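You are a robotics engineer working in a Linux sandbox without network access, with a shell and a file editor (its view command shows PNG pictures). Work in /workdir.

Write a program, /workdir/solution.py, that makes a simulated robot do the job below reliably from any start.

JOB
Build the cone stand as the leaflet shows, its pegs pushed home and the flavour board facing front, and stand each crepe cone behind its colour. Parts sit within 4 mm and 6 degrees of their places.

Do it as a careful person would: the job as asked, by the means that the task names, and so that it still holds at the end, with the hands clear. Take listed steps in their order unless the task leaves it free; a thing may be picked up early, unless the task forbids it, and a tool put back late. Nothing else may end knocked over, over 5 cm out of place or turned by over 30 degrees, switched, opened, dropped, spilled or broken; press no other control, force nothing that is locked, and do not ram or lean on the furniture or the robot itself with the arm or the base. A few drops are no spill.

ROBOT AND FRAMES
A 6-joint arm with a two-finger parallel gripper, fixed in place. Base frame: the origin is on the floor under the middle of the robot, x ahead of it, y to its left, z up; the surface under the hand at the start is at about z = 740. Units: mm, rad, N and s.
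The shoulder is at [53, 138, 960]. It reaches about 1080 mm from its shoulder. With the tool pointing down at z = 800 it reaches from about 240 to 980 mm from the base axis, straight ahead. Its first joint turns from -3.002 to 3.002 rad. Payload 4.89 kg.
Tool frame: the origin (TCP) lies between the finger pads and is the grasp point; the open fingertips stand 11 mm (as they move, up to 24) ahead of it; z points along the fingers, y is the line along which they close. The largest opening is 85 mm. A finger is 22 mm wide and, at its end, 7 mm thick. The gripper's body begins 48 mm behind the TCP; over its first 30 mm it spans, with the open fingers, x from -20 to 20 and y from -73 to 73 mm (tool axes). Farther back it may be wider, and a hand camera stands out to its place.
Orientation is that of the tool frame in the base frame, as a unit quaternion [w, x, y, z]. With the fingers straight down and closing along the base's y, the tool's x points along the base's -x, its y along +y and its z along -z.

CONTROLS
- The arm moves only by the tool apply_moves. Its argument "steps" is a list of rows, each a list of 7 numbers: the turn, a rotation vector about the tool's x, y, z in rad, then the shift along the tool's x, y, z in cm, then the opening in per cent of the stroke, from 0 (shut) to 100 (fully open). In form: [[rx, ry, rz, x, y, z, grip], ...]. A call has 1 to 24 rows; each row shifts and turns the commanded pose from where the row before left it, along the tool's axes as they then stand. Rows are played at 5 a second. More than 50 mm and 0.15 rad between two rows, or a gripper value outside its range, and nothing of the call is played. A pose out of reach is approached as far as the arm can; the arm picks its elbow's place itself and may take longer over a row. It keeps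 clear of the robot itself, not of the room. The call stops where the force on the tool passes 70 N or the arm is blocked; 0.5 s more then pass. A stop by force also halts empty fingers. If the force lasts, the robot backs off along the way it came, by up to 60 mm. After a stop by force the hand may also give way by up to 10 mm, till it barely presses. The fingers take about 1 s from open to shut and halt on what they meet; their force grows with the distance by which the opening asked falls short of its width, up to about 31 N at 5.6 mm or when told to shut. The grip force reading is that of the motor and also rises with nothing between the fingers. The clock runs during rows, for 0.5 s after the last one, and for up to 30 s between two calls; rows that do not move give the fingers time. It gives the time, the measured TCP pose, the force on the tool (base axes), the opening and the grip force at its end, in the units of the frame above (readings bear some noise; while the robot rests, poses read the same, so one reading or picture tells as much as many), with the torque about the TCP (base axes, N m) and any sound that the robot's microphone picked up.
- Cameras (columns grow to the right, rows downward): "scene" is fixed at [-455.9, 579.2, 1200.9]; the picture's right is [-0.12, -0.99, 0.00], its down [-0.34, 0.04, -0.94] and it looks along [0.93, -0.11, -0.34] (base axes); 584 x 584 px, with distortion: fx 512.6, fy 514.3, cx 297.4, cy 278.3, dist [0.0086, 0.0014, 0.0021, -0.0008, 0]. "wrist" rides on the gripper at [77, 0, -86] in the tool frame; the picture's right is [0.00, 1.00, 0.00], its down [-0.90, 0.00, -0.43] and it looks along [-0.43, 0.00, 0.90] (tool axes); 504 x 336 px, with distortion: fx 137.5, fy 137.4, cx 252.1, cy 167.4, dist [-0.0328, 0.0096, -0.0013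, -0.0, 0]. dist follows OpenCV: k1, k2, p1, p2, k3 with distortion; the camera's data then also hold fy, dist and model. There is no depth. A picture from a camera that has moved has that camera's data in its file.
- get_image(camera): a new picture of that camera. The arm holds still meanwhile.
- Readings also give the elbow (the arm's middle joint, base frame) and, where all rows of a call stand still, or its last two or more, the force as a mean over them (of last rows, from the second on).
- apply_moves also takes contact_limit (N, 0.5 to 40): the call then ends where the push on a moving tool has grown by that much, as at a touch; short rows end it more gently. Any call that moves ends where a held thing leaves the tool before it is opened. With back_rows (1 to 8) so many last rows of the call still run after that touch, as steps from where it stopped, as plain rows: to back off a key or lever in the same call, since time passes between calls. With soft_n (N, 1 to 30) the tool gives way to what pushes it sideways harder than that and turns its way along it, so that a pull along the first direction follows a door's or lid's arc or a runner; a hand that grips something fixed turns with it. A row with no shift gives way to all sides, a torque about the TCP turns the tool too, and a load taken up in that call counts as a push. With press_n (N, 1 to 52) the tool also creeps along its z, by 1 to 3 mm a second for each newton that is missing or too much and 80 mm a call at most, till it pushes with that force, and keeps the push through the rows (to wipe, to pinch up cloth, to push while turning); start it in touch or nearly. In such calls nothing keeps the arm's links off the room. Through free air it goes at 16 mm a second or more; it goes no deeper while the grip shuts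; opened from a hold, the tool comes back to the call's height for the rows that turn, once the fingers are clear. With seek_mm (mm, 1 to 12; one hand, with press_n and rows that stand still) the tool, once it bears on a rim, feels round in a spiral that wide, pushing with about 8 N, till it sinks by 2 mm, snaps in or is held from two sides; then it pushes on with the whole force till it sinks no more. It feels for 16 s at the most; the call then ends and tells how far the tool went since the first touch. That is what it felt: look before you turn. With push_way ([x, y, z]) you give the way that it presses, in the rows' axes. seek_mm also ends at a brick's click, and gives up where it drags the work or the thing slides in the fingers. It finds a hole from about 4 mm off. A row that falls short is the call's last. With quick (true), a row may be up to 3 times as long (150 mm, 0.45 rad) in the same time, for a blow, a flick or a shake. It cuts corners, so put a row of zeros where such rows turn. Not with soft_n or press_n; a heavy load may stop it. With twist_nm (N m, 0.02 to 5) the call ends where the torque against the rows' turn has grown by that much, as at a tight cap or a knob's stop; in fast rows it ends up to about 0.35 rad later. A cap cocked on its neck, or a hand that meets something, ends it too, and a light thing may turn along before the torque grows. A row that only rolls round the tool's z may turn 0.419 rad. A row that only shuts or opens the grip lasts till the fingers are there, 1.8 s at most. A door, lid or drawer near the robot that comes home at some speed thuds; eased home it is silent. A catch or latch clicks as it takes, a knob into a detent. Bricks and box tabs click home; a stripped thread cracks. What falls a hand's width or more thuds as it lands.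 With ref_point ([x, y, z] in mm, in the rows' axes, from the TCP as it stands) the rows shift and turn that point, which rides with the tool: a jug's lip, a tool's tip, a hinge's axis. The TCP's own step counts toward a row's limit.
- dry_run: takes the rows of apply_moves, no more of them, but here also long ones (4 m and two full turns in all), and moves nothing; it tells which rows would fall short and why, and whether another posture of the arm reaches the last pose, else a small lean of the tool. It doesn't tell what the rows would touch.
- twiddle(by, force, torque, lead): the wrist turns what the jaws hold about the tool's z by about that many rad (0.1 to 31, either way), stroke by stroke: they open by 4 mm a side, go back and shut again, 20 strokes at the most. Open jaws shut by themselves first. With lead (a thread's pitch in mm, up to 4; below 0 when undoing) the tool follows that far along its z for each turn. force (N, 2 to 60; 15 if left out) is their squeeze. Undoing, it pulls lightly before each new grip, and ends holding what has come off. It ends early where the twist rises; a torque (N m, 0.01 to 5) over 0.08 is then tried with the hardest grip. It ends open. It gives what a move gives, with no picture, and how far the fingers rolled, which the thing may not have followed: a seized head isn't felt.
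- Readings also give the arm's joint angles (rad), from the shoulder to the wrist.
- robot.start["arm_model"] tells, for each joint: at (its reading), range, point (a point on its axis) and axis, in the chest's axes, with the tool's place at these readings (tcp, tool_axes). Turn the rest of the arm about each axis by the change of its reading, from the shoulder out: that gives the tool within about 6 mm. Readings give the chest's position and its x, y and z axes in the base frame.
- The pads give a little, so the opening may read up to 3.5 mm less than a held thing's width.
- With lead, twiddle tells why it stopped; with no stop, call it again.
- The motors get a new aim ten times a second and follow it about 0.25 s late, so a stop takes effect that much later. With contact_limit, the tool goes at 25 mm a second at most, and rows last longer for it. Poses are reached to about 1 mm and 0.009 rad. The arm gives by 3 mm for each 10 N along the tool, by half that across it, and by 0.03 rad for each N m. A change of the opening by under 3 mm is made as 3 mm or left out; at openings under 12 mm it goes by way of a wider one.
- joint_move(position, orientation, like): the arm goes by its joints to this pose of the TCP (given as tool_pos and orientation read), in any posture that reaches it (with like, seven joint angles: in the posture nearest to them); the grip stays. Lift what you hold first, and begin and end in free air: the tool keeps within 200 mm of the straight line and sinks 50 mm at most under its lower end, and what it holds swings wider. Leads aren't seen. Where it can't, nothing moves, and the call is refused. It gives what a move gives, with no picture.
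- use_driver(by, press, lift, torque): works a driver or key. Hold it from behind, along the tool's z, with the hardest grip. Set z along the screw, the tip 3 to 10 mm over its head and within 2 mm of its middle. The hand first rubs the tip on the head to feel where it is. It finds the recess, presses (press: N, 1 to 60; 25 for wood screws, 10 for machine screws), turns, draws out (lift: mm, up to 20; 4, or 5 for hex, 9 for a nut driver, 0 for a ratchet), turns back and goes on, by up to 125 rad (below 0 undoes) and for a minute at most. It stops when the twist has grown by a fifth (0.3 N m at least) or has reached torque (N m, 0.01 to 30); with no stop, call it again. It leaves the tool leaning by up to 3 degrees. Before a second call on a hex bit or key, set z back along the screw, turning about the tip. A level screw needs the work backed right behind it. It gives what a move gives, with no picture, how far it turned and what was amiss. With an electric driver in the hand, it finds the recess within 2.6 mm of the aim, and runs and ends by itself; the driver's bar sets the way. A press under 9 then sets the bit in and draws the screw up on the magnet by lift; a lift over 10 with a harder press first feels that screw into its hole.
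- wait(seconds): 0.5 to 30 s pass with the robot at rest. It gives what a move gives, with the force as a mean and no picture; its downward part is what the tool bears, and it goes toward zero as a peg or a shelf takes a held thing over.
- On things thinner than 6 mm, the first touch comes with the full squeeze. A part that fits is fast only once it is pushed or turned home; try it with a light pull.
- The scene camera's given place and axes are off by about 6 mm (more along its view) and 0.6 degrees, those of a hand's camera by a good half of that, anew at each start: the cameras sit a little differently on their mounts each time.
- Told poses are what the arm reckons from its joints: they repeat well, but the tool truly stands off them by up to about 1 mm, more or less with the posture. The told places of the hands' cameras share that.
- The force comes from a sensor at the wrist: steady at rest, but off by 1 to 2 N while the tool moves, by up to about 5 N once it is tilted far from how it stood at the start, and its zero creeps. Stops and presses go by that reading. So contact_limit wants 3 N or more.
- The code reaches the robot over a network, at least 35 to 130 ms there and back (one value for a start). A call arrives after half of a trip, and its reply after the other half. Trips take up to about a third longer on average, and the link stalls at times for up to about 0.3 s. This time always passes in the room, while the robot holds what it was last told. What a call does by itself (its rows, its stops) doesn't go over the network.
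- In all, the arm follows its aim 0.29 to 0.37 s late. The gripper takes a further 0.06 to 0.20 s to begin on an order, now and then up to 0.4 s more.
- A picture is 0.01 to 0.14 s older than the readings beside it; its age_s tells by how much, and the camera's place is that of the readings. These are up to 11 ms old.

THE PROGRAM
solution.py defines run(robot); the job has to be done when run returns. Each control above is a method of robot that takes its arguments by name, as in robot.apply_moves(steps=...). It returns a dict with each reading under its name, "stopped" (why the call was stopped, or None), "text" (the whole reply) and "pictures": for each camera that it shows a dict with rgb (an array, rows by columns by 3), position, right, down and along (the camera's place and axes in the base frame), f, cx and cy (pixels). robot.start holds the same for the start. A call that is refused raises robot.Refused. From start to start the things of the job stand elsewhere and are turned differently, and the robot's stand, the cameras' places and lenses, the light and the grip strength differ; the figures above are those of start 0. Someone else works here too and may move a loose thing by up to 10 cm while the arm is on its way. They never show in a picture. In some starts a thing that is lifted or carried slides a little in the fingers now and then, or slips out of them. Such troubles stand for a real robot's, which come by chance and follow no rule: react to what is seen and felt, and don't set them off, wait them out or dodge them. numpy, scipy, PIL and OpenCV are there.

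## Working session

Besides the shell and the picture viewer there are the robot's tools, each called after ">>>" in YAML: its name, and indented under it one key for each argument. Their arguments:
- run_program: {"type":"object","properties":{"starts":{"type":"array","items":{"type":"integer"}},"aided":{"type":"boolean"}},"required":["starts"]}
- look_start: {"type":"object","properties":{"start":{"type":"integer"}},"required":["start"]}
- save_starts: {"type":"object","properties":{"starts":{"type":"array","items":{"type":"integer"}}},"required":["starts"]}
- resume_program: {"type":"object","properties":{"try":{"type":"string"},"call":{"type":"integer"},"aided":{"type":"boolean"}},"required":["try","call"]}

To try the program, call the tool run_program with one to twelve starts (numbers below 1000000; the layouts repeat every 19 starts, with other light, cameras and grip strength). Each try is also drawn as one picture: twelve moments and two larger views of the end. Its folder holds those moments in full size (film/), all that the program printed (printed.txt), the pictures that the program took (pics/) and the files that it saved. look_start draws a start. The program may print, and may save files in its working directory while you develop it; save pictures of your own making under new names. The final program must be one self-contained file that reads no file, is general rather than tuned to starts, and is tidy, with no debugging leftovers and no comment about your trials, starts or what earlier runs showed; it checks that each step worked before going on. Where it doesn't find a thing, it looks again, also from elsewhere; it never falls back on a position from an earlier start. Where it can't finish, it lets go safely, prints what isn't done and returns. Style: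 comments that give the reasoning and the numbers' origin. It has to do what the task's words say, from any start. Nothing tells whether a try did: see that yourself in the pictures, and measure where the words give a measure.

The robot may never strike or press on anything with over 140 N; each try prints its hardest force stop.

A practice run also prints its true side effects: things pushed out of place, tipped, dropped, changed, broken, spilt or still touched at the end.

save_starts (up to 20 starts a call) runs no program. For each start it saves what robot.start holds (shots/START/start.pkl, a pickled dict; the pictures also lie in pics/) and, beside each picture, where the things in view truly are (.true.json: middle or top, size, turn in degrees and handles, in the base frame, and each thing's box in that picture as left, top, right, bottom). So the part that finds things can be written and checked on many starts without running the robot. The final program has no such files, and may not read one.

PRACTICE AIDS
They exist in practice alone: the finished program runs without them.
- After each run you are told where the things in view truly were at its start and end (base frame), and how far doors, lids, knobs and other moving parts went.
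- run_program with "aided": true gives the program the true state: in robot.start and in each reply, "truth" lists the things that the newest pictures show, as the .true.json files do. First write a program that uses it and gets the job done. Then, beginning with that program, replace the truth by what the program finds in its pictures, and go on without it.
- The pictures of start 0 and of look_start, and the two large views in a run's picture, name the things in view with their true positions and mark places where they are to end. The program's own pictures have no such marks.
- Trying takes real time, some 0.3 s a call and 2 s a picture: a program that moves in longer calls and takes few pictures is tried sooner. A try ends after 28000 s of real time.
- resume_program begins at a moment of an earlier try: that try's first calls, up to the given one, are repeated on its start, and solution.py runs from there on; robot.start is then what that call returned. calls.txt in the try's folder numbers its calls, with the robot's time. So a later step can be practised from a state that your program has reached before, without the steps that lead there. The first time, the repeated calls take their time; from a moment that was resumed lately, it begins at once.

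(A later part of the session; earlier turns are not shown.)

```bash
cd /workdir && cat src/e_plan.py
```

```text
# ------------------------------------------------------------------------- grips and places

class Grip:
    """A way to hold a part, given by where the shut fingertips stand, the hand's heading and
    its tilt, all in the part's frame, or on the table when the part lies there in a rest.
    Only a final grip serves to put the part in its seat."""

    def __init__(self, cost, width, tips, yaw, tilt=0., rest=np.eye(4), final=True, room=14.):
        self.cost, self.width, self.opening, self.final = cost, width, width + room, final
        self.tool = inv(rest) @ down(tips, yaw, tilt) @ pose((0, 0, -tip_reach(width)))


def rescue_grips(name, points, lines, final):
    """Grips over these points of a part that lies in one of its rests, along those of the lines
    (axis, width) that are level then. Taken with the hand tilted one way and put down with it
    tilted the other way, the part makes a quarter turn."""
    shape, grips = KINDS[name].shape, []
    for rest, point, (axis, width) in itertools.product(RESTS[name], points, lines):
        line, (x, y, z) = rest[:3, :3] @ axis, put(rest, point)
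        for side, tilt, clear in itertools.product((QUARTER, -QUARTER),
                                                   (0, .35, -.35, .7, -.7, .87, -.87), (1., 3.5)):
            # A tilted finger, 22 mm wide, comes nearest to the table with one corner.
            tips = (x, y, max(z - 14, 0) + clear + 11 * abs(np.sin(tilt)))
            grip = Grip(8 + 4 * clear, width, tips, np.arctan2(line[1], line[0]) + side, tilt,
                        rest, final)
            fingers = hand_boxes(grip.opening - 4, grip.opening)
            if abs(line[2]) < .1 and box_gaps(fingers, grip.tool, shape.skin, -np.inf).min() > 1:
                grips.append(grip)
    return grips


BOTH_WAYS = (0., np.pi)
GRIPS = {
    # Across the back tenon: the cheek can't swing, and the camera sees its whole face.
    "cheek": [Grip(0, 26, (0, TENON_Y, SHOULDERS[1] + 3), yaw) for yaw in BOTH_WAYS]
    + rescue_grips("cheek", [(0, TENON_Y, SHOULDERS[1] + 14), (0, -TENON_Y, SHOULDERS[0] + 14)],
                   [(Y, 26)], True),
    "shelf": [Grip(abs(x) / 5 + 30 * abs(tilt), 56, (x, 0, z + 11 * abs(tilt)), yaw, tilt)
              for yaw in BOTH_WAYS for x in (0, -20, 20, -45, 45)
              for z, tilt in ((1.5, 0), (1.5, .4), (1.5, -.4))]
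    + [Grip(15 + abs(x) / 5, 56, (x, 0, 6), yaw) for yaw in BOTH_WAYS for x in (0, -45, 45)],
    # The pads end 1.5 mm behind the head's face.
    "peg": [Grip(0, 16, (PEG_HEAD[0] + 12.5, 0, 2), yaw) for yaw in BOTH_WAYS]
    + rescue_grips("peg", [(10.5, 0, 8)], [(Y, 16), (UP, 17)], False),
    # By its upper 16 mm only, as the fingers' links have little room in front of the shelf.
    "board": [Grip(abs(x - 25) / 5, 8, (-x * np.cos(yaw), 0, BOARD_HEIGHT - 16), yaw)
              for yaw in BOTH_WAYS for x in (25, 0, 45, -25)]
    + rescue_grips("board", [(x, 0, BOARD_HEIGHT / 2) for x in (-70, 0, 70)],
                   [(UP, BOARD_HEIGHT), (Y, 8)], False),
    # By the rim, so that it hangs upright. Far and fallen cones need a tilted hand.
    "cone": [Grip(abs(tilt) * 12 + (26 - depth) / 3, 50,
                  (depth * np.sin(tilt), 0, CONE.RIM - depth * np.cos(tilt)), 0, tilt, room=11)
             for tilt in (*np.arange(-7, 8) * .125, -1.35, 1.35) for depth in (26, 19, 12)]}
# How far a part rises straight up: out of its holder, and a cone also over the other cones.
LIFTS = {"cheek": 40, "shelf": 30, "peg": 30, "board": 30, "cone": 145}

FOOT = PLINTH_TOP - GROOVE_DEPTH  # the height at which the cheeks and the board stand
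ROW_Y = (CHEEK_Y - TENON_Y, CHEEK_Y + TENON_Y)  # front and back
SHELF_TOP = [FOOT + z + SHELF_THICK for z in SHOULDERS]
CONE_SINKS = 76.5  # the cone is as wide as its hole this far over its tip
TENON_FACE = CHEEK_X + 4.5
LEAN = .2 * X  # of the board as it is put in: the hand has no room in front of the shelf otherwise

# The leaflet's steps: a kind of part and its seat, which is a pose in the plinth's frame.
STEPS = ([("cheek", level((x, CHEEK_Y, FOOT))) for x in (CHEEK_X, -CHEEK_X)]
         + [("shelf", level((0, y, top - SHELF_THICK))) for y, top in zip(ROW_Y, SHELF_TOP)]
         + [("peg", level((0, y, top), yaw) @ pose((TENON_FACE - PEG_HEAD[0]) * X))
            for y, top in zip(ROW_Y, SHELF_TOP) for yaw in BOTH_WAYS]
         + [("board", level((0, BOARD_Y, FOOT)))]
         + [("cone", level((x, ROW_Y[row], SHELF_TOP[row] - CONE_SINKS)))
            for row in (1, 0) for x in (0, -HOLE_PITCH, HOLE_PITCH)])


# --------------------------------------------------------------------------------- planning

class Planner(Scene):
    """Chooses grips, and stops on the way for parts that must be turned over first."""
    # Gaps for the hand's boxes and the wrist: those that are wished for, and the least. The
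    # boxes of the slanting links have empty corners.
    WISHED = np.array([4, 6, 7, 7, 10, 15, 15, 15, 30])
    LEAST = np.array([0, -1, -2.5, -2.5, -1, 0, 0, 0, 0])
    REGRIP = 70.  # the cost of putting a part down and taking it anew

    def __init__(self, robot):
        super().__init__(robot)
        self.layovers = []  # stops for the part in hand, each with the cost from there on

    def hindrance(self, tool, grip, opening, rise, points):
        """A cost for gripping or letting go at this tool pose: more, the closer things stand,
        the more the hand is tilted, and the nearer its last joint is to its limit."""
        arm = self.arm
        if tool[2, 2] > -.55 or not all(arm.can_reach(shifted(tool, z * UP)) for z in (0, rise)):
            return np.inf
        gaps = self.gaps(tool, grip.width, opening, points)
        if (gaps < self.LEAST).any():
            return np.inf
        return (((self.WISHED - gaps).clip(0) ** 2 / self.WISHED).sum() + 15 * (1 + tool[2, 2])
                + 4 * max(0., abs(arm.posture(tool)[1]) - 2.5))

    def easiest(self, thing, at, grip, points, taking=False, tool=None):
        """Of the poses that are alike to this one, the least hindered for a grip, with its cost.
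        The tool's pose in the part's frame is that of the grip unless it is given."""
        poses = thing.alike(at)
        costs = [self.hindrance(m @ (grip.tool if tool is None else tool), grip,
                                grip.opening if taking else grip.width + 6,
                                LIFTS[thing.name] if taking else 100, points) for m in poses]
        return min(costs), poses[np.argmin(costs)]

    def at_seat(self, thing, seat, grip, points, tool=None):
        """The cost of letting go at the seat, and the best of the seats that are alike."""
        offset = pose(13.5 * UP, LEAN) if thing.name == "board" else np.eye(4)
        if not grip.final:
            return np.inf, seat
        cost, at = self.easiest(thing, self.plinth.at @ seat @ offset, grip, points, tool=tool)
        return cost, inv(self.plinth.at) @ at @ inv(offset)

    def free_places(self, thing):
        """Two roomy places on the table, well within reach and near the part, and the map."""
        ground = self.ground
        room = ground.room(self.without(thing))
        merit = (np.minimum(room, 150) - abs(norm(ground.grid[..., :2], 2) - 560) / 4
                 - norm(ground.grid - thing.middle, 2) / 15 - 999 * (room < 30))
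        places = []
        for _ in range(2):
            places.append(ground.grid[np.unravel_index(merit.argmax(), merit.shape)])
            merit[norm(ground.grid - places[-1], 2) < 120] = -np.inf
        return places, room

    def stops(self, thing):
        """Poses in which the part may be put down; the fingers may keep it 1.5 mm too high."""
        places, room = self.free_places(thing)
        stops = [at @ rest for place in places for at in turned(level(place + 1.5 * UP), 8)
                 for rest in RESTS[thing.name]]
        stops = [at for at in stops if room[self.ground.cells(thing.copy(at).skin)].min() > 12]
        if thing.name == "cone":
            stops += [at for at in self.holes if not self.is_taken(thing.copy(at), thing)][-3:]
        return stops

    def detours(self, thing, seat, points):
        """The stops, each with the least cost from there to the seat by up to three more grips,
        and for each grip the least cost that is left once the part is held with it."""
        grips, stops = GRIPS[thing.name], self.stops(thing)
        own = np.array([grip.cost for grip in grips])
        direct = np.array([self.at_seat(thing, seat, grip, points)[0] for grip in grips])
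        there = np.zeros((len(stops), len(grips)))
        for i, at in enumerate(stops):
            near = points[norm(points - at[:3, 3], 1) < 480]
            there[i] = [self.easiest(thing, at, grip, near, True)[0] for grip in grips]
        left = direct
        for _ in range(3):
            further = self.REGRIP + (there + own + left).min(1)
            left = np.minimum(direct, (there + further[:, None]).min(0, initial=np.inf))
        return list(zip(further, stops)), left

    def plan(self, thing, seat):
        """The best grip for a loose part. Also notes the stops that may be needed with it."""
        points, grips = self.obstacles(thing), GRIPS[thing.name]
        self.layovers = []

        def cheapest(left):
            best = (np.inf, None, None)
            for i in np.argsort([grip.cost for grip in grips], kind="stable"):
                if grips[i].cost < best[0]:
                    cost, at = self.easiest(thing, thing.at, grips[i], points, True)
                    cost += grips[i].cost
                    if cost < best[0]:
                        best = min(best, (cost + left(i), at, grips[i]), key=lambda b: b[0])
            return best

        cost, at, grip = cheapest(lambda i: self.at_seat(thing, seat, grips[i], points)[0])
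        if cost > self.REGRIP:
            self.layovers, left = self.detours(thing, seat, points)
            cost, at, grip = cheapest(lambda i: left[i])
        trace("plan", thing.name, cost, grip and grip.cost, grip and (at @ grip.tool)[2, :3], len(self.layovers))
        if not grip:
            raise Trouble(f"no grip on the {thing.name} is within reach")
        thing.at = at
        return grip

    def destination(self, seat):
        """Where the held part goes next, as it now sits in the fingers: the seat and None, or
        None and a stop."""
        thing, tool, points = self.held, inv(self.hold), self.obstacles()
        cost, seat = self.at_seat(thing, seat, self.grip, points, tool)
        if cost == np.inf and not self.layovers:
            self.layovers = self.detours(thing, seat, points)[0]
        best = (cost, seat, None)
        for further, stop in self.layovers:
            cost, at = self.easiest(thing, stop, self.grip, points, tool=tool)
            best = min(best, (further + cost, None, at), key=lambda b: b[0])
        return best[1:] if best[0] < np.inf else (None, self.as_it_hangs())

    def as_it_hangs(self):
        """A pose on the bare table for the held part, without turning it."""
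        thing = self.held.copy(self.arm.at @ self.hold)
        lowest = min(thing.skin[:, 2].min(), put(self.arm.at, hand_points(85))[:, 2].min())
        return shifted(thing.at, self.free_places(thing)[0][0] - (*thing.middle[:2], lowest))
```

```bash
cd /workdir && cat src/f_job.py
```

```text
# -------------------------------------------------------------------------------------- job

def slanted(end, rise):
    """Turns a long part about one of its ends so that the other one rises by so much."""
    return pose(end, rise / 2 / (end @ end) * np.cross(UP, end)) @ pose(-end)


class Job(Planner):
    """Takes the parts and puts them in their seats."""
    ATTEMPTS = 12  # for one step; each regrip and each search after a drop counts as one

    # ---------------------------------------------------------------------------- taking

    def choose(self, name, seat):
        """The loose part for this seat: one that has fallen, else the nearest."""
        for thing in self.loose:
            if not thing.known:
                self.search(thing)
        parts = [t for t in self.loose if t.name == name]
        unread = [t for t in parts if name in ("board", "cone") and not t.colour
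                  and self.upright(t)]
        if unread:
            views = self.look_around(np.mean([t.place for t in unread], 0), 300, 130)
            for thing in unread:
                self.spot(thing, views)
            if name == "board":
                self.read_board(unread[0], views)
            else:
                self.read_cones(unread, views)
            trace("colours", *[t.colour for t in unread])
            if not unread[0].colour:
                unread[0].known = False
                raise Trouble(f"the colours of the {name} could not be read")
        if name == "cone":
            board = next(t for t in self.built if t.name == "board")
            parts = [t for t in parts
                     if t.colour == board.colour[round(seat[0, 3] / HOLE_PITCH) + 1]]
        if not parts:
            self.survey()
            raise Trouble(f"a {name} is missing")
        return min(parts, key=lambda t: (self.upright(t),
                                         norm(t.place - (self.plinth.at @ seat)[:3, 3])))

    def approach(self, thing, seat):
        """Comes down over the part in two stages, measuring it at each, till it is seen to stay
        where it is. Returns the grip, and the way back from it that clears the part."""
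        for _ in range(5):
            grip = self.plan(thing, seat)
            self.arm.opening = grip.opening
            skin = put(inv(grip.tool), thing.shape.skin)
            back = pose((skin[abs(skin[:, 0]) < 20, 2].min() - 8 - tip_reach(grip.opening)) * UP)
            # Right over the board the camera would see only its edge.
            aside = -40 * thing.at[:3, 1] * (thing.name == "board" and grip.width < 10)
            for height, slack in ((70, 8), (0, 3)):
                before = thing.at @ grip.tool
                view = self.look_from(shifted(before @ back, height * UP + aside))
                if not self.spot(thing, [view]):
                    thing.known = False
                    raise Trouble(f"the {thing.name} is no longer where it was")
                if norm(put(thing.at @ grip.tool, X * 30) - put(before, X * 30)) > slack:
                    break
            else:
                return grip, back
        raise Trouble(f"the {thing.name} could not be measured")

    def take(self, thing, seat):
        arm = self.arm
        grip, back = self.approach(thing, seat)
        tool = thing.at @ grip.tool
        thing.known = False  # till it is held, as the fingers may upset it
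        arm.move(tool @ back, step=20)
        if not arm.go(tool, step=5, contact_limit=6):
            if norm((arm.at - tool)[:3, 3]) > 3:
                raise Trouble(f"the fingers met something on their way to the {thing.name}")
            arm.by(pose(2 * UP))  # off the table: the fingertips advance as they shut
        # A crepe is soft: 3 mm under its width the pads hold it with a few newtons.
        width = arm.grip(grip.width - 3 if thing.name == "cone" else 0)
        trace("gripped", width, arm.reading["gripper_force"], arm.force)
        if abs(width - grip.width) > 2.5:
            raise Trouble(f"the fingers missed the {thing.name}")
        self.loose.remove(thing)
        self.held, self.grip, self.hold = thing, grip, inv(arm.at) @ thing.at
        self.square()
        thing.known, thing.sunk, arm.least_width = True, 0., grip.width - 2.6
        arm.move(shifted(arm.aim, min(LIFTS[thing.name], 80) * UP), step=10)
        trace("lifted", arm.width, arm.force)
        self.see_held(self.look())

    def release(self, known):
        """Books the held part as loose, at the pose in which it left the fingers."""
        thing, self.held, self.arm.least_width = self.held, None, -np.inf
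        thing.at, thing.known = self.arm.at @ self.hold, known
        self.loose.append(thing)

    def let_go(self, known=True):
        self.release(known)
        self.arm.grip(self.grip.width + 6)
        self.arm.move(self.arm.aim @ pose(-45 * UP), step=8)

    def set_down(self, at):
        """Puts the held part down for the time being. It is looked at anew before it is used."""
        # A cone that goes back into the tray starts with its tip over its hole.
        above = shifted(at, (90 if self.held.name == "cone" and lean_of(at) < .1 else 25) * UP)
        self.see_held(self.look_from(above @ inv(self.hold)))
        self.bring(above, step=10)
        if self.bring(shifted(at, 8 * UP), step=5, contact_limit=3):
            self.poke(shifted(at, -4 * UP * (self.held.name != "cone")), 3)
        self.arm.by(pose(self.arm.force.clip(0, 3) * UP / 3))
        self.let_go(known=False)

    # --------------------------------------------------------------------------- placing

    def tool_for(self, seat, offset=(0, 0, 0)):
        """The tool pose that puts the held part at the seat, plus an offset in the stand's axes."""
        return self.plinth.at @ pose(offset) @ seat @ inv(self.hold)

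    def miss(self, seat):
        """How far the held part stands from its seat, in the stand's axes."""
        return (inv(self.plinth.at) @ self.arm.at @ self.hold - seat)[:3, 3]

    def hover(self, seat, offset):
        """Brings the held part near its seat, and measures both till neither changes."""
        for extra in (40, 0, 0, 0, 0):
            goal = self.tool_for(seat, offset + extra * UP)
            if goal[2, 2] > -.5:
                raise Trouble(f"the {self.held.name} has swung in the fingers")
            view = self.look_from(goal)
            self.see_held(view)
            if not self.see_stand([view]):
                self.see_stand(self.look_around(self.plinth.place, 440))
            elif not extra and norm((self.tool_for(seat, offset) - goal)[:3, 3]) < 1.5:
                return
        raise Trouble(f"the {self.held.name} could not be lined up")

    def bring(self, at, **options):
        """Moves the held part to this pose."""
        return self.arm.by(at @ inv(self.arm.at @ self.hold), **options)

    def poke(self, at, limit=4):
        """Moves the held part slowly to this pose, and tells whether it met nothing."""
        arm = self.arm  # trace
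        torque, z = arm.torque, arm.at[2, 3]  # trace
        free = self.bring(at, step=1.5, contact_limit=limit)
        trace("poke", free, arm.at[2, 3] - z, arm.force, arm.torque - torque)
        return free

    def expect(self, seat, slack=4):
        """Checks that the held part has come to rest at its seat."""
        trace("after", self.miss(seat), self.arm.force, self.arm.torque)
        if norm(self.miss(seat)) > slack:
            self.arm.by(pose(35 * UP), step=4)
            raise Trouble(f"the {self.held.name} did not go home")

    def near_end(self, end):
        """Of the held part's two ends, the one toward the camera."""
        return max(end, -end, key=lambda e: put(self.hold, e)[0])

    def dip(self, start, end, by):
        """Centres the held part's lower end at its start pose, and lowers it from there."""
        arm = self.arm
        arm.move(shifted(start @ inv(self.hold), 6 * UP), step=10)
        arm.centre(put(self.hold, end), put(start, end))
        trace("centred", put(inv(start) @ arm.at @ self.hold, end) - end, turn_of(inv(start) @ arm.at @ self.hold))
        return self.poke(shifted(arm.at @ self.hold, by))

    def find_groove(self, seat, lean, end, across, line_up):
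        """Dips one corner of a plate into its groove, 4.5 mm short of the groove's end. The
        groove is 1.2 mm wider than the plate, so tries 0.8 mm apart can't step over it.
        Returns the pose in which the plate's foot is level with the rim."""
        for i, side in enumerate((0, .8, -.8, 1.6, -1.6, 2.4, -2.4)):
            if i in (0, 1, 3, 5):
                line_up()
            rim = self.plinth.at @ seat @ pose(side * across + GROOVE_DEPTH * UP, lean)
            start = rim @ pose(5 * UP - 4.5 * end / norm(end)) @ slanted(end, 15)
            if self.dip(start, end, -(9.5 if norm(lean) else 12) * rim[:3, 2]):
                return rim
            self.arm.by(pose(12 * UP), step=4)
        raise Trouble(f"the {self.held.name} did not find its groove")

    def set_cheek(self, seat):
        """One corner first, then to that end of the groove, then level and down."""
        rim = self.find_groove(seat, 0 * X, 70 * Y, X,
                               lambda: self.hover(seat, (GROOVE_DEPTH + 14) * UP))
        self.bring(rim @ pose(.8 * Y - 7 * UP) @ slanted(70 * Y, 13), step=2)
        trace("wall", self.miss(seat), self.arm.force, self.arm.torque)
        self.poke(rim @ pose(1.2 * Y - 8 * UP), 6)
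        self.poke(rim @ pose(-(GROOVE_DEPTH + 6) * UP), 8)
        self.expect(seat)

    def set_shelf(self, seat):
        """Onto one tenon after the other: the cheeks have play in their grooves, so the first
        one leans along when the second slot is brought over its tenon."""
        end = self.near_end(CHEEK_X * X)
        firsts, seconds = [0, .7, -.7, 1.4, -1.4], [0, .7, -.7, 1.4, -1.4]
        while firsts and seconds:
            self.hover(seat, (TENON_HEIGHT + 14) * UP + 55 * np.sign(seat[1, 3]) * Y)
            top = self.plinth.at @ seat @ pose(TENON_HEIGHT * UP)
            second = top @ pose(seconds[0] * X)
            torque = self.arm.torque
            if not (self.dip(top @ pose((firsts[0], 0, 3)) @ slanted(end, 9), end, -8 * UP)
                    and self.unstrained(torque)):
                firsts.pop(0)
            elif not all(self.poke(second @ at) and self.unstrained(torque)
                         for at in (pose(-5 * UP) @ slanted(end, 8), pose(-7 * UP))):
                seconds.pop(0)
            else:
                self.poke(top @ pose(-(TENON_HEIGHT + 5) * UP), 8)
                return self.expect(seat)
            self.arm.by(pose(14 * UP), step=4)
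        raise Trouble("the shelf did not find its tenons")

    def unstrained(self, torque):
        """A part that is blocked far from the pads turns in them, at about 0.2 N m, before the
        force stops the move."""
        return abs((self.arm.torque - torque) @ self.arm.at[:3, 1]) < .12

    def set_peg(self, seat):
        """Feels for the shelf with the peg, and slides it along the shelf till it binds. Its
        shank is 21 mm long, so it starts 25 mm out."""
        arm, out = self.arm, seat[:3, 0]
        self.hover(seat, 27 * out + 14 * UP)
        if self.poke(self.plinth.at @ pose(25 * out - 8 * UP) @ seat, 3):
            arm.by(pose(self.plinth.at[:3, :3] @ (8 * out)), step=4)
            raise Trouble("the peg did not meet the shelf")
        height = self.miss(seat)[2]
        trace("height", height)
        self.hold = self.hold @ pose(-height * UP)
        arm.centre(PADS[:3, 3], put(self.tool_for(seat, 25 * out + .5 * UP), PADS[:3, 3]))
        # The stand begins to slide at about 6 N.
        self.poke(self.plinth.at @ pose(-1 * out + .5 * UP) @ seat, 4)
        trace("pushed", self.miss(seat))
        if self.miss(seat) @ out > 19:
            arm.by(pose(self.plinth.at[:3, :3] @ (12 * out)), step=3)
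            raise Trouble("the peg did not enter its hole")

    def set_board(self, seat):
        """Leaning, the board goes 4.5 mm into its groove, where it stands by itself."""
        def line_up():
            # Seen edge-on, the board's height in the fingers is unsure by 5 mm. So it is felt,
            # on the strip of the plinth in front of the groove.
            self.hover(seat, (GROOVE_DEPTH + 14) * UP - 20 * Y)
            strip = self.plinth.at @ seat @ pose(GROOVE_DEPTH * UP - 5.5 * Y, LEAN)
            self.bring(shifted(strip, 12 * UP), step=6)
            if self.poke(shifted(strip, -12 * UP)):
                raise Trouble("the board did not meet the plinth")
            error = self.miss(seat)[2] - GROOVE_DEPTH - 4 * LEAN[0]
            trace("felt", error)
            self.hold = self.hold @ pose(-error * UP)
            self.arm.by(pose(11 * UP), step=4)

        end = self.near_end(90 * X)
        rim = self.find_groove(seat @ pose(-.45 * Y), LEAN, end, Y, line_up)
        self.bring(rim @ pose(end / 150 - 4.5 * UP) @ slanted(end, 13), step=2)
        trace("wall", self.miss(seat), self.arm.force, self.arm.torque)
        self.poke(rim @ pose(end / 110 - 4.5 * UP), 6)
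        trace("in", self.miss(seat), self.arm.force, self.arm.torque)

    def set_cone(self, seat):
        """The tip has 16 mm to spare all round, and the cone centres itself as it sinks."""
        self.hover(seat, (CONE_SINKS + 12) * UP)
        self.arm.move(self.tool_for(seat, 25 * UP), step=8, contact_limit=3)
        self.see_held(self.look())
        self.poke(self.plinth.at @ seat, 3)
        self.expect(seat, 7)

    # ------------------------------------------------------------- pressing and checking

    def flat_hand(self, seat):
        """A function that gives the pose of the hand at a seat, with its fingertips at a point
        of the seat's frame and closing along its x, the way round that suits the last joint."""
        def tool(tips, width=0, yaw=QUARTER):
            return self.plinth.at @ seat @ Grip(0, width, tips, yaw).tool

        if abs(self.arm.posture(tool(0 * X))[1]) < 2.6:
            return tool
        return lambda tips, width=0: tool(tips, width, -QUARTER)

    def press_peg(self, peg, seat):
        """The stand is too light to take the push, so the fingers pinch the peg's head against
        the tenon. They pass over the shank, and follow the middle of what is between them.
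        The peg is home when their opening is that of head and tenon together."""
        arm, tool, home = self.arm, self.flat_hand(seat), PEG_HEAD[1] - PEG_HEAD[0] + 9
        proud = max((inv(self.plinth.at @ seat) @ peg.at)[0, 3], 0)

        def pinch(proud):
            return tool((PEG_HEAD[1] + (proud - home) / 2, 0, 9.5), home)

        arm.opening = home + proud + 14
        self.see_stand([self.look_from(shifted(pinch(proud), 25 * UP))])
        arm.move(shifted(pinch(proud), 15 * UP), step=10)
        arm.move(pinch(proud), step=3, contact_limit=6)
        for left in np.linspace(proud, 0, int(proud / 3.5) + 2):
            arm.opening = home + left
            arm.move(pinch(left), rest=2)
        width = arm.grip(0)
        trace("pinched", proud, width, arm.reading["gripper_force"], arm.force)
        arm.grip(width + 10)
        arm.move(shifted(arm.aim, 30 * UP), step=10)
        return abs(width - home) < 2.5

    def press_board(self, board, seat):
        """With shut fingers, pushes the board upright so that it sinks, and presses on both of
        its ends to feel their height. An end that rides on the rim is pushed off it."""
        arm, tool, top = self.arm, self.flat_hand(seat), BOARD_HEIGHT

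        def nudge(start, end):
            self.travel(tool((*start, top + 30)))
            arm.move(tool((*start, top + 3)), step=5, contact_limit=4)
            arm.go(tool((*end, top + 3)), step=2, contact_limit=4)
            arm.move(tool((*np.add(start, end) / 2, top + 30)), step=8)

        def height(x):
            arm.move(tool((x, -9, top + 30)), step=15)
            if arm.go(tool((x, -9, top + 8)), step=5, contact_limit=4):
                arm.go(tool((x, -9, top - 4)), step=2, contact_limit=6)
            felt = (arm.at - tool((x, -9, top)))[2, 3]
            arm.move(tool((x, -9, top + 30)), step=10)
            return felt

        arm.opening = 0.
        self.see_stand([self.look_from(tool((0, -36, top + 60)))])
        # A finger is 22 mm wide, and the two are 14 mm thick together.
        nudge((0, -36), (0, -16.5))
        for _ in range(2):
            left, right = height(-60), height(60)
            trace("board top", left, right)
            if abs(left - right) < 5:
                break
            side = np.sign(right - left)
            trace("BOARD HIGH", left, right)
            nudge((side * 110, -9), (side * 96.5, -9))
        return max(abs(left), abs(right)) < 2.5

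    def sits(self, thing, seat, views=None):
        """Whether the part is seen in its seat."""
        if not views:
            views = [self.look_from(shifted(self.arm.aim, 15 * UP))]
            self.see_stand(views)
        trial = thing.copy(self.plinth.at @ seat)
        score = fit([trial], views, self.without(thing), (3, 3, 3, .03, .03, .03),
                    frame=level(trial.middle))
        shift, turn = trial.offset(self.plinth.at @ seat)
        trace("sits", score, shift, turn)
        return score > SEEN and norm(shift) < 4.5 and turn < .08

    def nearly_seated(self, thing, seat):
        """Whether a loose part lies so near its seat that at most a push is lacking."""
        shift, turn = thing.offset(self.plinth.at @ seat)
        middle, slack, slant = {"peg": ((8.5, 0, 0), (11, 2.5, 3), .15),
                                "board": ((0, -4, 7), (6, 8, 10), .3)}.get(thing.name, (0, 3, .08))
        return turn < slant and all(abs(shift @ (self.plinth.at @ seat)[:3, :3] - middle) < slack)

    def unbuild(self, thing):
        trace("UNBUILD", thing.name)
        self.built.remove(thing)
        self.loose.append(thing)
        thing.known = False

    def review(self):
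        """Looks the stand over, and takes back steps whose parts have been upset. Only those of
        the kind that came last can be: the others are held by what came after them."""
        exposed = [t for t in self.built
                   if t.name == self.built[-1].name and t.name in ("cheek", "shelf", "cone")]
        if exposed:
            views = self.look_around(self.plinth.place, 400)
            self.see_stand(views)
            for thing in exposed:
                if not self.sits(thing, STEPS[thing.step][1], views):
                    self.unbuild(thing)

    # ----------------------------------------------------------------------------- steps

    def open_steps(self):
        return sorted(set(range(len(STEPS))) - {thing.step for thing in self.built})

    def attempt(self, step):
        """Brings a part to this step's seat, or to a stop on its way there."""
        name, seat = STEPS[step]
        thing = self.held or self.choose(name, seat)
        if self.held or not self.nearly_seated(thing, seat):
            if not self.held:
                self.take(thing, seat)
            seat, stop = self.destination(seat)
            if seat is None:
                return self.set_down(stop)
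            getattr(self, "set_" + name)(seat)
            self.let_go()
        self.loose.remove(thing)
        self.built.append(thing)
        thing.step, done = step, False
        try:
            done = getattr(self, "press_" + name, self.sits)(thing, seat)
        finally:
            if done:
                thing.at = self.plinth.at @ seat
            else:
                self.unbuild(thing)

    def recover(self, trouble):
        """Gets the hand clear after a failed attempt."""
        arm = self.arm
        if isinstance(trouble, Dropped) and self.held:
            self.release(known=False)
        if not self.held:
            arm.grip(min(arm.width + 8, 85))
            arm.go(arm.pulled_in(shifted(arm.aim @ pose(-30 * UP), 60 * UP)), step=15)

    def build(self):
        """Works through the open steps, and looks the stand over after a drop and at the end."""
        self.survey()
        attempts, reviews, trouble = [0] * len(STEPS), 0, None
        while self.open_steps():
            step = self.open_steps()[0]
            attempts[step] += 1
            if attempts[step] > self.ATTEMPTS:
                raise Trouble(f"the {STEPS[step][0]} could not be put in its place")
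            try:
                if trouble:
                    last, trouble = trouble, None
                    self.recover(last)
                    if isinstance(last, Dropped):
                        self.review()
                        step = self.open_steps()[0]
                self.attempt(step)
                if not self.open_steps() and reviews < 2:
                    reviews += 1
                    self.review()
            except Trouble as error:
                trace("DROPPED" if isinstance(error, Dropped) else "TROUBLE", STEPS[step][0], error, self.arm.at[:3, 3])
                trouble = error

    def withdraw(self):
        """Puts down what is still held, and takes the hand back to where it began."""
        try:
            if self.held:
                holes = [at for at in self.holes if self.held.name == "cone"
                         and not self.is_taken(self.held.copy(at))]
                self.set_down(self.easiest(self.held, holes[0], self.grip, self.obstacles(),
                                           tool=inv(self.hold))[1] if holes else self.as_it_hangs())
            self.travel(tool_pose(self.arm.robot.start))
        except Trouble as trouble:
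            self.recover(trouble)


def run(robot):
    job = Job(robot)
    try:
        job.build()
    except Trouble as trouble:
        print(f"Stopped, as {trouble}.")
    job.withdraw()
    lacking = [STEPS[step][0] for step in job.open_steps()]
    print(f"Not in place: {', '.join(lacking)}." if lacking else "The stand is built and filled.")
```

```bash
cd /workdir && cat dev/lib.py dev/sub.py dev/p.sh dev/t6.py dev/ex9.py dev/res.py; ls runs | tr '\n' ' '; nproc; free -g
```

```text
import pickle, time, glob, sys
def trace(*a): print(*a)
for f in sorted(glob.glob('/workdir/src/*.py')): exec(compile(open(f).read(),f,'exec'))
np.set_printoptions(suppress=True,precision=2,linewidth=200)
def truth_of(L):
    tr={}
    for l in L:
        for t in l[2]['truth']: tr[t['name'],tuple(t['centre'])]=t
    return list(tr.values())
def draw(view,things,f=3,others=None,gamma=1):
    im=cv2.resize((255*(view.rgb[...,::-1]/255)**gamma).astype(np.uint8),None,fx=f,fy=f,interpolation=cv2.INTER_CUBIC)
    for t in things:
        m=match(view,t,others or things,1.5)
        if m:
            for p in view.pixels(put(t.at,m[0])): cv2.circle(im,tuple(np.round((p*f+(f-1)/2)*8).astype(int)),7,(255,0,255),-1,8,3)
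    return im
SH={'plinth':PLINTH,'cheek':CHEEK,'shelf':SHELF,'peg':PEG,'board':BOARD,'cone':CONE,'rack':RACK,'holder':HOLDER,'tray':TRAY,'leaflet':LEAFLET}
class Log:
    def __init__(s,run):
        s.d=pickle.load(open(glob.glob(f'/workdir/runs/{run}*/log.pkl')[0],'rb')); s.m=Mount(); s.m.__dict__.update(s.d['mount']); s.fits=s.d['fits']
    def view(s,i):
        p,r,_=s.d['views'][i]; v=View(p,r,s.m); v.index=i; return v
    def things(s,snap): return [Thing(n,SH[n],a,k) for n,a,k in snap]
    def of(s,i): return [f for f in s.fits if f['views']==[i]]
    def show(s,i,f=2,gamma=.7,last=2):
        v=s.view(i); fs=s.of(i)
        if not fs: return draw(v,[],f,gamma=gamma)
        th=[]
        if any(x['frame'] is not None for x in fs) or fs[0]['end'][0][0]=='plinth':
            for x in fs: th+=s.things(x['end'])
        else: th=s.things(max(fs,key=lambda x:x['q'])['end'])
        im=draw(v,th,f,th+s.things(fs[-1]['others']),gamma); cv2.putText(im,str(i),(5,25),0,1,(0,255,255),2); return im
def sheet(ims,cols=2,name='a'):
    ims=list(ims)
    while len(ims)%cols: ims.append(ims[0]*0)
    cv2.imwrite(f'/workdir/v/{name}.png',np.vstack([np.hstack(ims[i:i+cols]) for i in range(0,len(ims),cols)]))
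def crop(v,c,F=7,w=70,h=45,gamma=.6,marks=()):
    im=cv2.resize((255*(v.rgb[...,::-1]/255)**gamma).astype(np.uint8),None,fx=F,fy=F,interpolation=cv2.INTER_CUBIC)
    for P,col in marks:
        for p in v.pixels(P): cv2.circle(im,tuple(np.round(p*F+(F-1)/2).astype(int)),1,col,-1)
    u=v.pixels(np.array([c]))[0].astype(int); x=np.clip(u[0]-w,0,504-2*w); y=np.clip(u[1]-h,0,336-2*h)
    return im[y*F:(y+2*h)*F,x*F:(x+2*w)*F]
def dots(v,t,others=()):
    m=match(v,t,others,1.5); return [(put(t.at,m[0]),(255,0,255))] if m else []
class Fake:
    Refused=KeyError
    def __init__(s,start): s.start=start
def replay(run,start=None):
    """A Job whose survey has been run on a log's first pictures."""
    L=Log(run); n=run.split('start')[1]
    job=Job(Fake(pickle.load(open(f'/workdir/shots/{int(n)%19}/start.pkl','rb'))))
    it=iter(range(999))
    def look_from(goal):
        p,r,_=L.d['views'][next(it)]; job.arm.reading=r; job.arm.aim=job.arm.at; return View(p,r,job.arm.mount)
    job.look_from=look_from
    job.survey(); return job,L
def sub(f,a,b):
    f='/workdir/src/'+[x for x in __import__('os').listdir('/workdir/src') if x[0]==f][0]
    s=open(f).read(); assert s.count(a)==1,(f,a,s.count(a)); open(f,'w').write(s.replace(a,b))
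#!/bin/sh
# p.sh RUN [from-point [to-point]]
f=$(ls -d /workdir/runs/$1*/ | head -1)trace.txt
awk -v a="${2:--1}" -v b="${3:-999}" 'BEGIN{p=-1} /== point/{match($0,/point [0-9]+/); p=substr($0,RSTART+6,RLENGTH-6)+0} p>=a&&p<=b' $f | cut -c1-200
exec(open('/workdir/dev/lib.py').read())
t0=time.time()
job,L=replay(sys.argv[1]); print('survey',time.time()-t0)
cv2.imwrite('/workdir/v/a.png',np.hstack([job.ground.bare[240:,200:560]*255,job.ground.room(job.things)[240:,200:560].clip(0,255)]))
for step,(name,seat) in enumerate(STEPS):
    t0=time.time()
    thing=min([t for t in job.loose if t.name==name],key=lambda t:norm(t.place-(job.plinth.at@seat)[:3,3]))
    try: grip=job.plan(thing,seat)
    except Trouble as e: print(e); grip=GRIPS[name][0]
    job.loose.remove(thing); job.held,job.grip,job.hold=thing,grip,inv(grip.tool)
    s,stop=job.destination(seat)
    if s is not None:
        off=pose(13.5*UP,LEAN) if name=='board' else np.eye(4)
        print('    gaps seat',job.gaps(job.plinth.at@s@off@grip.tool,grip.width,grip.width+6,job.obstacles()).round(),'take',job.gaps(thing.at@grip.tool,grip.width,grip.opening,job.obstacles()).round(), '%.1fs'%(time.time()-t0))
    else: print('STOP',stop[:3,3])
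    thing.at=job.plinth.at@seat; job.built.append(thing); job.held=None

def build(self):
    import os
    self.survey(); arm = self.arm; R = arm.robot
    def raw(o, dz=0):
        r = arm.reading = R.apply_moves(steps=[[0, 0, 0, 0, 0, dz / 10, o / .85]]); arm.opening = o
        return bool(r['stopped'] or r['gripper_force'] > 10 or r['width'] < o - 1.2)
    cones = sorted([t for t in self.loose if t.name == 'cone'], key=lambda t: norm(t.place[:2]))
    P = [(46, 49.0), (46, 48.6), (46, 48.2), (46, 47.8), (42, 48.6), (42, 48.2)]
    for k, thing in enumerate(cones):
        depth, ask = P[k]
        grip, back = self.approach(thing, STEPS[9][1])
        tools = [thing.at @ level(0, a) @ Grip(0, 50, (0, 0, CONE.RIM - depth), 0).tool for a in np.arange(48) * np.pi / 24]
        pts = self.obstacles(thing); pts = pts[pts[:, 2] > self.table + 75]
        tools = [t for t in tools if arm.can_reach(shifted(t, 70 * UP))]
        if not tools: trace('exp skip'); continue
        tool = max(tools, key=lambda t: min(self.gaps(t, 46, 58, pts)[:8].min(), 8) - .1 * abs(wrap(yaw_of(t) - yaw_of(arm.aim))))
        arm.opening = 58; arm.move(shifted(tool, (depth + 15) * UP), step=10); arm.go(tool, step=5, contact_limit=3)
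        out, F = [], []
        for i in range(36):
            if raw(ask): out.append('FIRE %.1f/%.1f' % (arm.width, arm.reading['gripper_force'])); break
            F.append(arm.reading['gripper_force'])
            if i % 12 == 0:
                s = '%.1f/%.1f' % (arm.width, F[-1])
                try:
                    arm.move(shifted(tool, 55 * UP), step=10, rest=4); arm.look()
                    c = min(LOG['views'][-1][2], key=lambda t: norm((thing.middle - t['centre'])[:2]))
                    s += ' slid %.0f %.1f/%.1f' % (55 + thing.middle[2] - c['centre'][2], arm.width, arm.reading['gripper_force'])
                except Trouble: s += ' lost'
                out.append(s + ';')
                try: arm.move(tool, step=8)
                except Trouble: arm.go(tool, step=8)
            raw(58)
        trace('exp cone', k, depth, ask, 'n', len(F), 'F', np.min(F or [0]), np.mean(F or [0]), np.max(F or [0]), *out)
        raw(58); arm.aim = arm.at; arm.move(shifted(tool, 70 * UP), step=15)
Job.build = build
import pickle,glob,sys,base64
f=glob.glob(f'/workdir/runs/{sys.argv[1]}*/log.pkl')[0]
p=pickle.load(open(f,'rb'))['points'][int(sys.argv[2])]
open('/workdir/dev/state.py','w').write('\nSTATE = pickle.loads(base64.b64decode(%r))\n'%base64.b64encode(pickle.dumps(p)))
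print(f.split('/')[-2],'call',p['call'],p['tag'])
002_start1 003_start0 004_start0 005_start0 006_start0 006_start1 006_start2 006_start3 006_start4 006_start5 006_start6 006_start7 006_start8 006_start9 007_start4 008_start4 009_start4 010_start4 011_start4 012_start4 013_start1 013_start5 013_start6 013_start8 014_start6 014_start8 015_start6 015_start8 016_start6 016_start8 017_start0 017_start1 017_start3 017_start4 017_start5 018_start0 019_start0 019_start6 020_start0 020_start6 020_start8 021_start0 021_start6 021_start8 022_start0 022_start6 023_start0 023_start6 024_start0 024_start19 024_start6 025_start0 026_start0 027_start0 028_start8 029_start0 029_start6 2
               total        used        free      shared  buff/cache   available
Mem:               3           0           3           0           0           3
Swap:              0           0           0
```

View /workdir/start0/pics/000_scene.png

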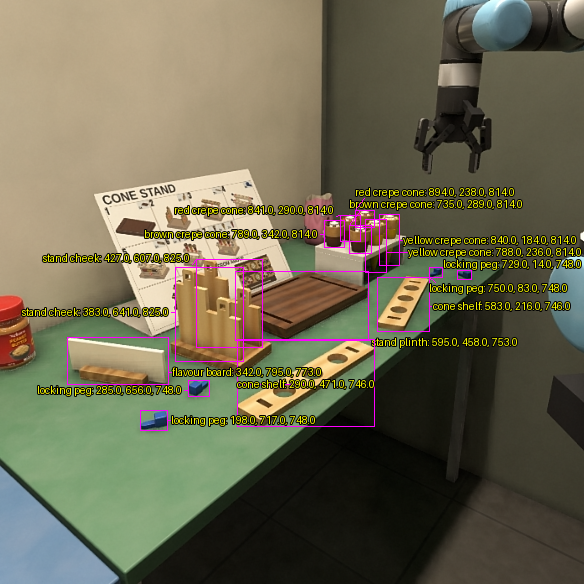

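```bash
cd /workdir && ls runs/016_start6 runs/016_start6/film; dev/p.sh 016_start6 | cut -c1-150 | tail -75
```

```text
runs/016_start6:
calls.txt
film
film.png
log.pkl
pics
printed.txt
solution.py
trace.txt

runs/016_start6/film:
00_0s.png
01_71s.png
02_98s.png
03_138s.png
04_176s.png
05_251s.png
06_312s.png
07_437s.png
08_543s.png
09_746s.png
10_876s.png
11_1013s.png
after [-1.0 -0.1 1.8] [-0.3 -1.0 1.4] [0.160 0.040 0.030]
#102 stand 0.76 [-0.295 -0.103 -0.165] -0.000
sits 0.90 [-0.6 -0.3 -0.1] 0.018
== point 13 cone call 433 t 835.50
plan cone 0.000 0.000 [-0.0 0.0 -1.0] 0
#103 spot cone 0.94 [1.3 0.8 0.0]
#104 spot cone 0.89 [0.087 0.248 0.000]
gripped 48.80 7.10 [-0.2 -0.7 0.1]
lifted 48.80 [-0.6 -0.5 -0.9]
#105 held 0.90 [-1.5 0.7 0.1] [0.001 0.030 0.002] [-1.3 0.7 1.0]
#106 held 0.92 [0.055 -0.086 -0.134] [-0.002 -0.005 -0.011] [-1.3 0.7 0.8]
stand 0.77 [0.3 -1.5 0.3] -0.003
#107 held 0.93 [0.194 -0.077 -0.207] [-0.002 0.003 -0.000] [-1.1 0.6 0.6]
stand 0.78 [-0.182 0.414 -0.286] 0.001
#108 held 0.81 [0.7 0.1 -0.8] [-0.029 0.036 -0.003] [-0.3 0.7 -0.1]
poke False -22.70 [-0.5 -0.3 -0.6] [-0.030 0.000 0.000]
after [-1.3 0.6 3.5] [-0.5 -0.3 -0.6] [0.130 -0.040 0.040]
#109 stand 0.75 [0.3 -0.2 -0.6] -0.001
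sits 0.96 [-1.3 0.0 0.6] 0.038
== point 14 cone call 455 t 869.70
plan cone 0.000 0.000 [-0.0 0.0 -1.0] 0
#110 spot cone 0.90 [-0.4 0.5 0.0]
#111 spot cone 0.87 [-0.1 0.7 0.0]
gripped 48.80 5.20 [-0.2 -2.0 0.2]
lifted 49.30 [-0.1 -0.9 -0.9]
#112 held 0.96 [-0.6 0.4 0.1] [0.005 0.021 0.002] [-0.1 0.4 0.6]
#113 held 0.85 [-0.3 0.0 0.9] [-0.000 -0.005 -0.007] [-0.4 0.5 1.4]
stand 0.78 [-0.253 0.321 0.279] 0.001
#114 held 0.85 [-0.017 0.071 0.069] [0.003 0.005 -0.003] [-0.4 0.5 1.5]
stand 0.71 [0.126 0.130 0.177] -0.000
#115 held 0.86 [0.6 0.0 -1.1] [-0.004 0.008 0.005] [0.2 0.6 0.4]
poke False -25.00 [-0.2 -0.6 -0.4] [-0.020 0.010 0.020]
after [0.8 0.5 1.4] [-0.2 -0.6 -0.4] [0.150 0.000 0.040]
#116 stand 0.68 [-0.104 -0.077 0.150] 0.000
sits 0.98 [-0.2 0.4 0.8] 0.019
== point 15 cone call 477 t 905.40
plan cone 0.30 0.000 [-0.0 0.0 -1.0] 0
#117 spot cone 0.98 [0.9 1.3 0.0]
#118 spot cone 0.85 [-0.6 0.4 0.0]
gripped 48.80 6.20 [-2.0 -0.3 0.8]
lifted 48.80 [-0.1 -1.1 -1.1]
#119 held 0.92 [-2.1 0.5 0.1] [-0.004 0.036 -0.007] [-2.7 0.5 0.8]
#120 held 0.97 [0.354 0.238 -0.373] [-0.001 -0.007 -0.020] [-2.3 0.8 0.4]
stand 0.88 [-0.5 0.3 -0.5] 0.000
#121 held 0.90 [0.163 -0.050 -0.158] [0.000 0.002 0.007] [-2.1 0.7 0.3]
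stand 0.84 [-0.111 -0.042 -0.271] 0.000
#122 held 0.86 [0.253 0.001 -0.255] [0.001 0.011 0.002] [-1.9 0.7 0.0]
poke False -23.30 [0.6 -0.2 0.1] [-0.060 0.030 0.000]
after [-0.4 0.6 2.1] [0.6 -0.2 0.1] [0.140 0.040 0.050]
#123 stand 0.78 [-0.027 0.199 0.174] -0.000
sits 0.91 [0.0 0.3 1.5] 0.026
== point 16 cone call 501 t 943.90
plan cone 0.30 0.000 [-0.0 0.0 -1.0] 0
#124 spot cone 0.97 [1.3 1.5 0.0]
#125 spot cone 0.90 [-0.1 0.8 0.0]
gripped 48.80 7.40 [-0.4 -0.9 0.5]
lifted 48.80 [-0.4 -0.5 -0.7]
#126 held 0.92 [-2.2 0.8 0.3] [0.003 0.029 0.005] [-2.1 0.9 -0.4]
#127 held 0.91 [-0.300 -0.296 0.405] [-0.004 -0.002 -0.021] [-2.4 0.6 0.0]
stand 0.84 [-0.0 -0.5 -0.4] -0.003
#128 held 0.83 [-0.004 -0.151 -0.239] [-0.003 0.002 -0.005] [-2.4 0.5 -0.2]
stand 0.86 [0.187 -0.291 -0.094] 0.000
#129 held 0.82 [0.7 0.0 -0.7] [-0.011 0.016 -0.000] [-1.6 0.5 -0.9]
poke False -23.50 [0.1 -1.1 0.5] [0.050 0.020 -0.020]
after [-0.1 0.3 2.0] [0.1 -1.1 0.5] [0.190 0.030 0.010]
#130 stand 0.70 [-0.037 0.251 -0.160] 0.004
sits 0.89 [0.7 -0.4 2.1] 0.013
#131 #132 #133 #134 stand 0.72 [0.156 0.262 0.276] -0.001
sits 0.78 [-0.1 0.7 2.1] 0.038
sits 0.94 [-0.8 -0.2 1.9] 0.023
sits 0.93 [-1.4 -0.1 2.1] 0.039
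sits 0.78 [0.7 0.5 1.2] 0.013
sits 0.92 [-0.4 0.1 1.1] 0.022
sits 0.91 [0.5 0.7 1.1] 0.007
== point 17 end call 537 t 1013.20
```

```bash
cd /workdir && cp -r src old/029 && for r in 028_start8 029_start0 029_start6; do grep -h "exp " runs/$r/trace.txt | sed 's/^#[0-9# ]*//' | cut -c1-220; done; grep -h stopped runs/02[89]*/trace.txt | sort | uniq -c | head
```

```text
exp cone 0 36 True 9.0 50.0:50.3/0.2/+0.1 49.5:49.5/0.7/+0.5 49.0:49.5/0.3/+0.1 48.5:49.1/1.1/-0.4 48.0:48.8/2.4/-0.4
exp cone 0 40 True 8.9 50.0:49.9/0.5/-0.2 49.5:49.9/0.4/-0.2 49.0:49.1/1.0/-0.4 48.5:49.1/0.5/-0.8 48.0:49.1/1.4/-0.1 47.5:48.8/2.8/-0.4
exp cone 0 44 True 8.9 50.0:50.7/0.1/-0.2 49.5:49.5/0.2/-0.1 49.0:49.1/1.5/-0.2 48.5:49.1/0.6/-0.4 48.0:48.8/2.2/-0.2
exp cone 0 48 True 8.9 50.0:49.9/0.0/+0.0 49.5:49.9/0.2/-0.1 49.0:49.1/0.1/+0.6 48.5:49.1/0.3/-0.3 48.0:48.8/1.2/-0.3 47.5:48.8/2.9/-0.2
exp cone 0 52 True 8.9 50.0:56.6/1.3/-0.1!
exp cone 1 42 True 8.0 50.0:49.9/0.2/+0.2 49.5:49.9/0.0/+0.0 49.0:49.1/0.4/+0.2 48.5:49.1/0.0/-0.2 48.0:49.1/3.0/-0.9!
exp cone 2 46 True 8.8 50.0:49.5/0.4/-0.5 49.5:49.9/0.4/-0.6 49.0:49.1/0.4/-0.1 48.5:49.1/0.8/-0.2 48.0:48.8/1.9/-0.4
exp cone 3 50 True 8.2 50.0:49.5/0.3/-0.1 49.5:49.9/0.4/-0.8 49.0:49.1/0.5/+0.4 48.5:49.1/0.4/+0.2 48.0:48.8/1.6/-0.1
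exp cone 4 54 True 8.2 50.0:50.7/2.3/+2.9
exp cone 5 38 True 10.0 50.0:50.3/0.1/+0.2 49.5:49.5/0.2/-0.3 49.0:49.5/0.0/-0.3 48.5:49.1/1.1/+0.0 48.0:49.1/1.7/+0.2
exp cone 0 46 49.00 n 36 F 0.000 0.075 0.50 49.6/0.5 slid 12 49.6/0.6; 49.1/0.0 slid 20 49.6/0.5; 49.1/0.1 slid 16 49.6/0.2;
exp cone 1 46 48.60 n 36 F 0.100 1.38 2.10 49.1/2.0 slid -0 49.1/1.3; 49.6/1.2 slid 1 49.6/1.0; 49.1/2.0 slid 1 49.1/1.0;
exp cone 2 46 48.20 n 36 F 0.70 1.50 2.00 48.8/1.3 slid 1 49.1/1.0; 49.1/1.3 slid -0 49.1/1.2; 49.1/1.5 slid 1 49.1/1.3;
exp cone 3 46 47.80 n 3 F 2.80 3.03 3.50 48.8/2.8 slid -0 48.8/2.6; FIRE 49.6/1.3
exp cone 4 42 48.60 n 36 F 0.100 1.07 2.00 49.1/0.6 slid 1 49.1/0.7; 49.6/1.6 slid 1 49.1/0.3; 49.6/1.4 slid -0 49.1/0.5;
exp cone 5 42 48.20 n 36 F 0.70 1.45 2.20 49.1/0.7 slid 2 49.1/0.7; 49.1/1.5 slid 1 49.1/0.3; 49.1/1.0 slid 1 49.1/0.7;
exp cone 0 46 49.00 n 36 F 0.000 0.078 0.20 49.3/0.1 slid 15 49.5/0.4; 49.5/0.1 slid 27 49.5/0.9; 49.5/0.0 slid 27 49.5/0.2;
exp cone 1 46 48.60 n 36 F 0.40 1.09 2.40 49.3/1.0 slid 2 49.3/1.1; 49.5/0.8 slid 15 49.5/0.9; 49.5/0.5 slid 16 49.5/0.8;
exp cone 2 46 48.20 n 36 F 0.80 1.77 3.30 48.8/1.3 slid 1 48.8/1.5; 48.8/2.1 slid 2 48.8/2.2; 48.8/1.6 slid 2 48.8/1.7;
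exp cone 3 46 47.80 n 2 F 1.80 2.65 3.50 48.8/1.8 slid 1 48.8/2.3; FIRE 47.5/0.1
exp cone 4 42 48.60 n 36 F 0.60 1.51 2.20 49.3/1.4 slid 1 49.3/1.9; 49.5/1.5 slid 1 49.3/0.4; 49.3/1.8 slid 2 49.3/1.5;
exp cone 5 42 48.20 n 2 F 1.90 2.20 2.50 49.3/1.9 slid 2 49.3/1.9; FIRE 46.4/27.0
      2 #28 stopped stopped in row 1: the held thing left the tool; the commanded pose is now the measured one
      2 stopped stopped in row 1: the held thing left the tool; the commanded pose is now the measured one
```

```bash
cd /workdir && dev/p.sh 017_start1 | cut -c1-170 | awk '/DROPPED/{f=1} f' | head -50; echo ......; dev/p.sh 017_start5 | cut -c1-170 | awk '/UNBUILD/{f=1} f' | head -30
```

```text
DROPPED peg the part slipped out of the fingers [720.9 267.7 932.4]
#38 #39 #40 #41 stand 0.80 [-0.339 0.110 -0.242] 0.002
sits 0.80 [0.246 0.197 0.098] 0.004
sits 0.86 [-0.089 0.064 0.306] 0.002
== point 5 peg call 158 t 282.30
searching peg [721.8 281.8 913.6]
#42 #43 #44 #45 stand 0.80 [0.065 0.260 0.230] 0.000
locate peg [83.4 68.5 742.3 286.2 758.6 -1.0 0.0 0.0] [77.7 72.5 741.4 286.7 760.5 -1.0 -0.0 -0.1] [79.8 69.9 742.0 286.9 758.6 -1.0 0.0 0.0]
#46 #47 #48 #49 stand 0.77 [-0.295 -0.137 -0.228] 0.001
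locate peg [86.9 68.3 742.5 286.7 759.7 -1.0 -0.1 -0.0] [86.2 68.3 742.3 287.2 758.6 -1.0 0.0 0.0] [86.0 68.3 742.4 287.2 758.6 -1.0 0.0 0.0]
found [742.5 286.7 759.7] [-1.0 -0.1 -0.0] truth (742.00 297.00 748.00) 0
plan peg inf None None 80
TROUBLE peg no grip on the peg is within reach [766.1 256.0 920.6]
== point 6 peg call 180 t 354.20
plan peg inf None None 80
TROUBLE peg no grip on the peg is within reach [766.0 256.0 1010.8]
== point 7 peg call 182 t 368.70
plan peg inf None None 80
TROUBLE peg no grip on the peg is within reach [765.4 256.4 1100.3]
== point 8 peg call 184 t 385.60
plan peg inf None None 80
TROUBLE peg no grip on the peg is within reach [765.5 256.9 1190.5]
== point 9 peg call 186 t 401.20
plan peg inf None None 80
TROUBLE peg no grip on the peg is within reach [708.6 236.6 1281.0]
== point 10 peg call 188 t 416.80
plan peg inf None None 80
TROUBLE peg no grip on the peg is within reach [613.0 201.7 1370.3]
== point 11 peg call 190 t 433.40
plan peg inf None None 80
TROUBLE peg no grip on the peg is within reach [470.6 151.1 1460.5]
== point 12 peg call 194 t 455.80
plan peg inf None None 80
TROUBLE peg no grip on the peg is within reach [196.7 49.7 1508.5]
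== point 13 peg call 197 t 472.00
plan peg inf None None 80
TROUBLE peg no grip on the peg is within reach [184.9 46.1 1509.8]
== point 14 peg call 200 t 490.10
plan peg inf None None 80
TROUBLE peg no grip on the peg is within reach [184.6 46.1 1509.8]
== point 15 peg call 203 t 506.00
plan peg inf None None 80
TROUBLE peg no grip on the peg is within reach [184.0 45.7 1509.8]
== point 16 end call 204 t 523.10
......
UNBUILD cone
sits 0.90 [0.4 0.6 0.4] 0.019
sits 0.85 [0.5 -0.7 -0.3] 0.032
== point 15 cone call 537 t 958.10
searching cone [504.9 509.1 845.9]
#127 #128 #129 #130 stand 0.63 [0.341 0.163 -0.103] -0.000
locate cone [78.3 79.8 673.8 383.6 787.1 -0.6 0.0 -0.8] [69.8 80.1 567.1 489.8 809.0 -0.6 0.0 -0.8] [69.7 80.2 488.3 578.9 844.7 -0.4 -0.0 -0.9]
#131 #132 #133 #134 stand 0.63 [0.1 -0.5 0.0] 0.004
locate cone [71.1 71.9 580.8 440.5 797.0 -0.7 -0.0 0.7] [69.4 71.5 581.2 432.4 782.0 -0.9 0.0 0.5] [66.0 74.8 580.3 437.2 807.2 -0.2 -0.0 1.0]
found [580.8 440.5 797.0] [-0.7 -0.0 0.7] truth (544.00 455.00 846.00) 0
plan cone inf None None 19
TROUBLE cone no grip on the cone is within reach [710.7 372.8 901.0]
== point 16 cone call 559 t 1039.70
plan cone inf None None 19
TROUBLE cone no grip on the cone is within reach [710.3 373.7 991.2]
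== point 17 cone call 561 t 1072.60
plan cone inf None None 19
TROUBLE cone no grip on the cone is within reach [710.0 373.8 1080.7]
== point 18 cone call 563 t 1104.00
plan cone inf None None 19
TROUBLE cone no grip on the cone is within reach [709.9 373.7 1171.1]
== point 19 cone call 565 t 1136.20
plan cone inf None None 19
TROUBLE cone no grip on the cone is within reach [676.0 354.4 1261.7]
== point 20 cone call 567 t 1169.80
plan cone inf None None 19
TROUBLE cone no grip on the cone is within reach [592.9 306.4 1351.5]
== point 21 cone call 569 t 1203.60
plan cone inf None None 19
TROUBLE cone no grip on the cone is within reach [473.8 237.0 1441.5]
```

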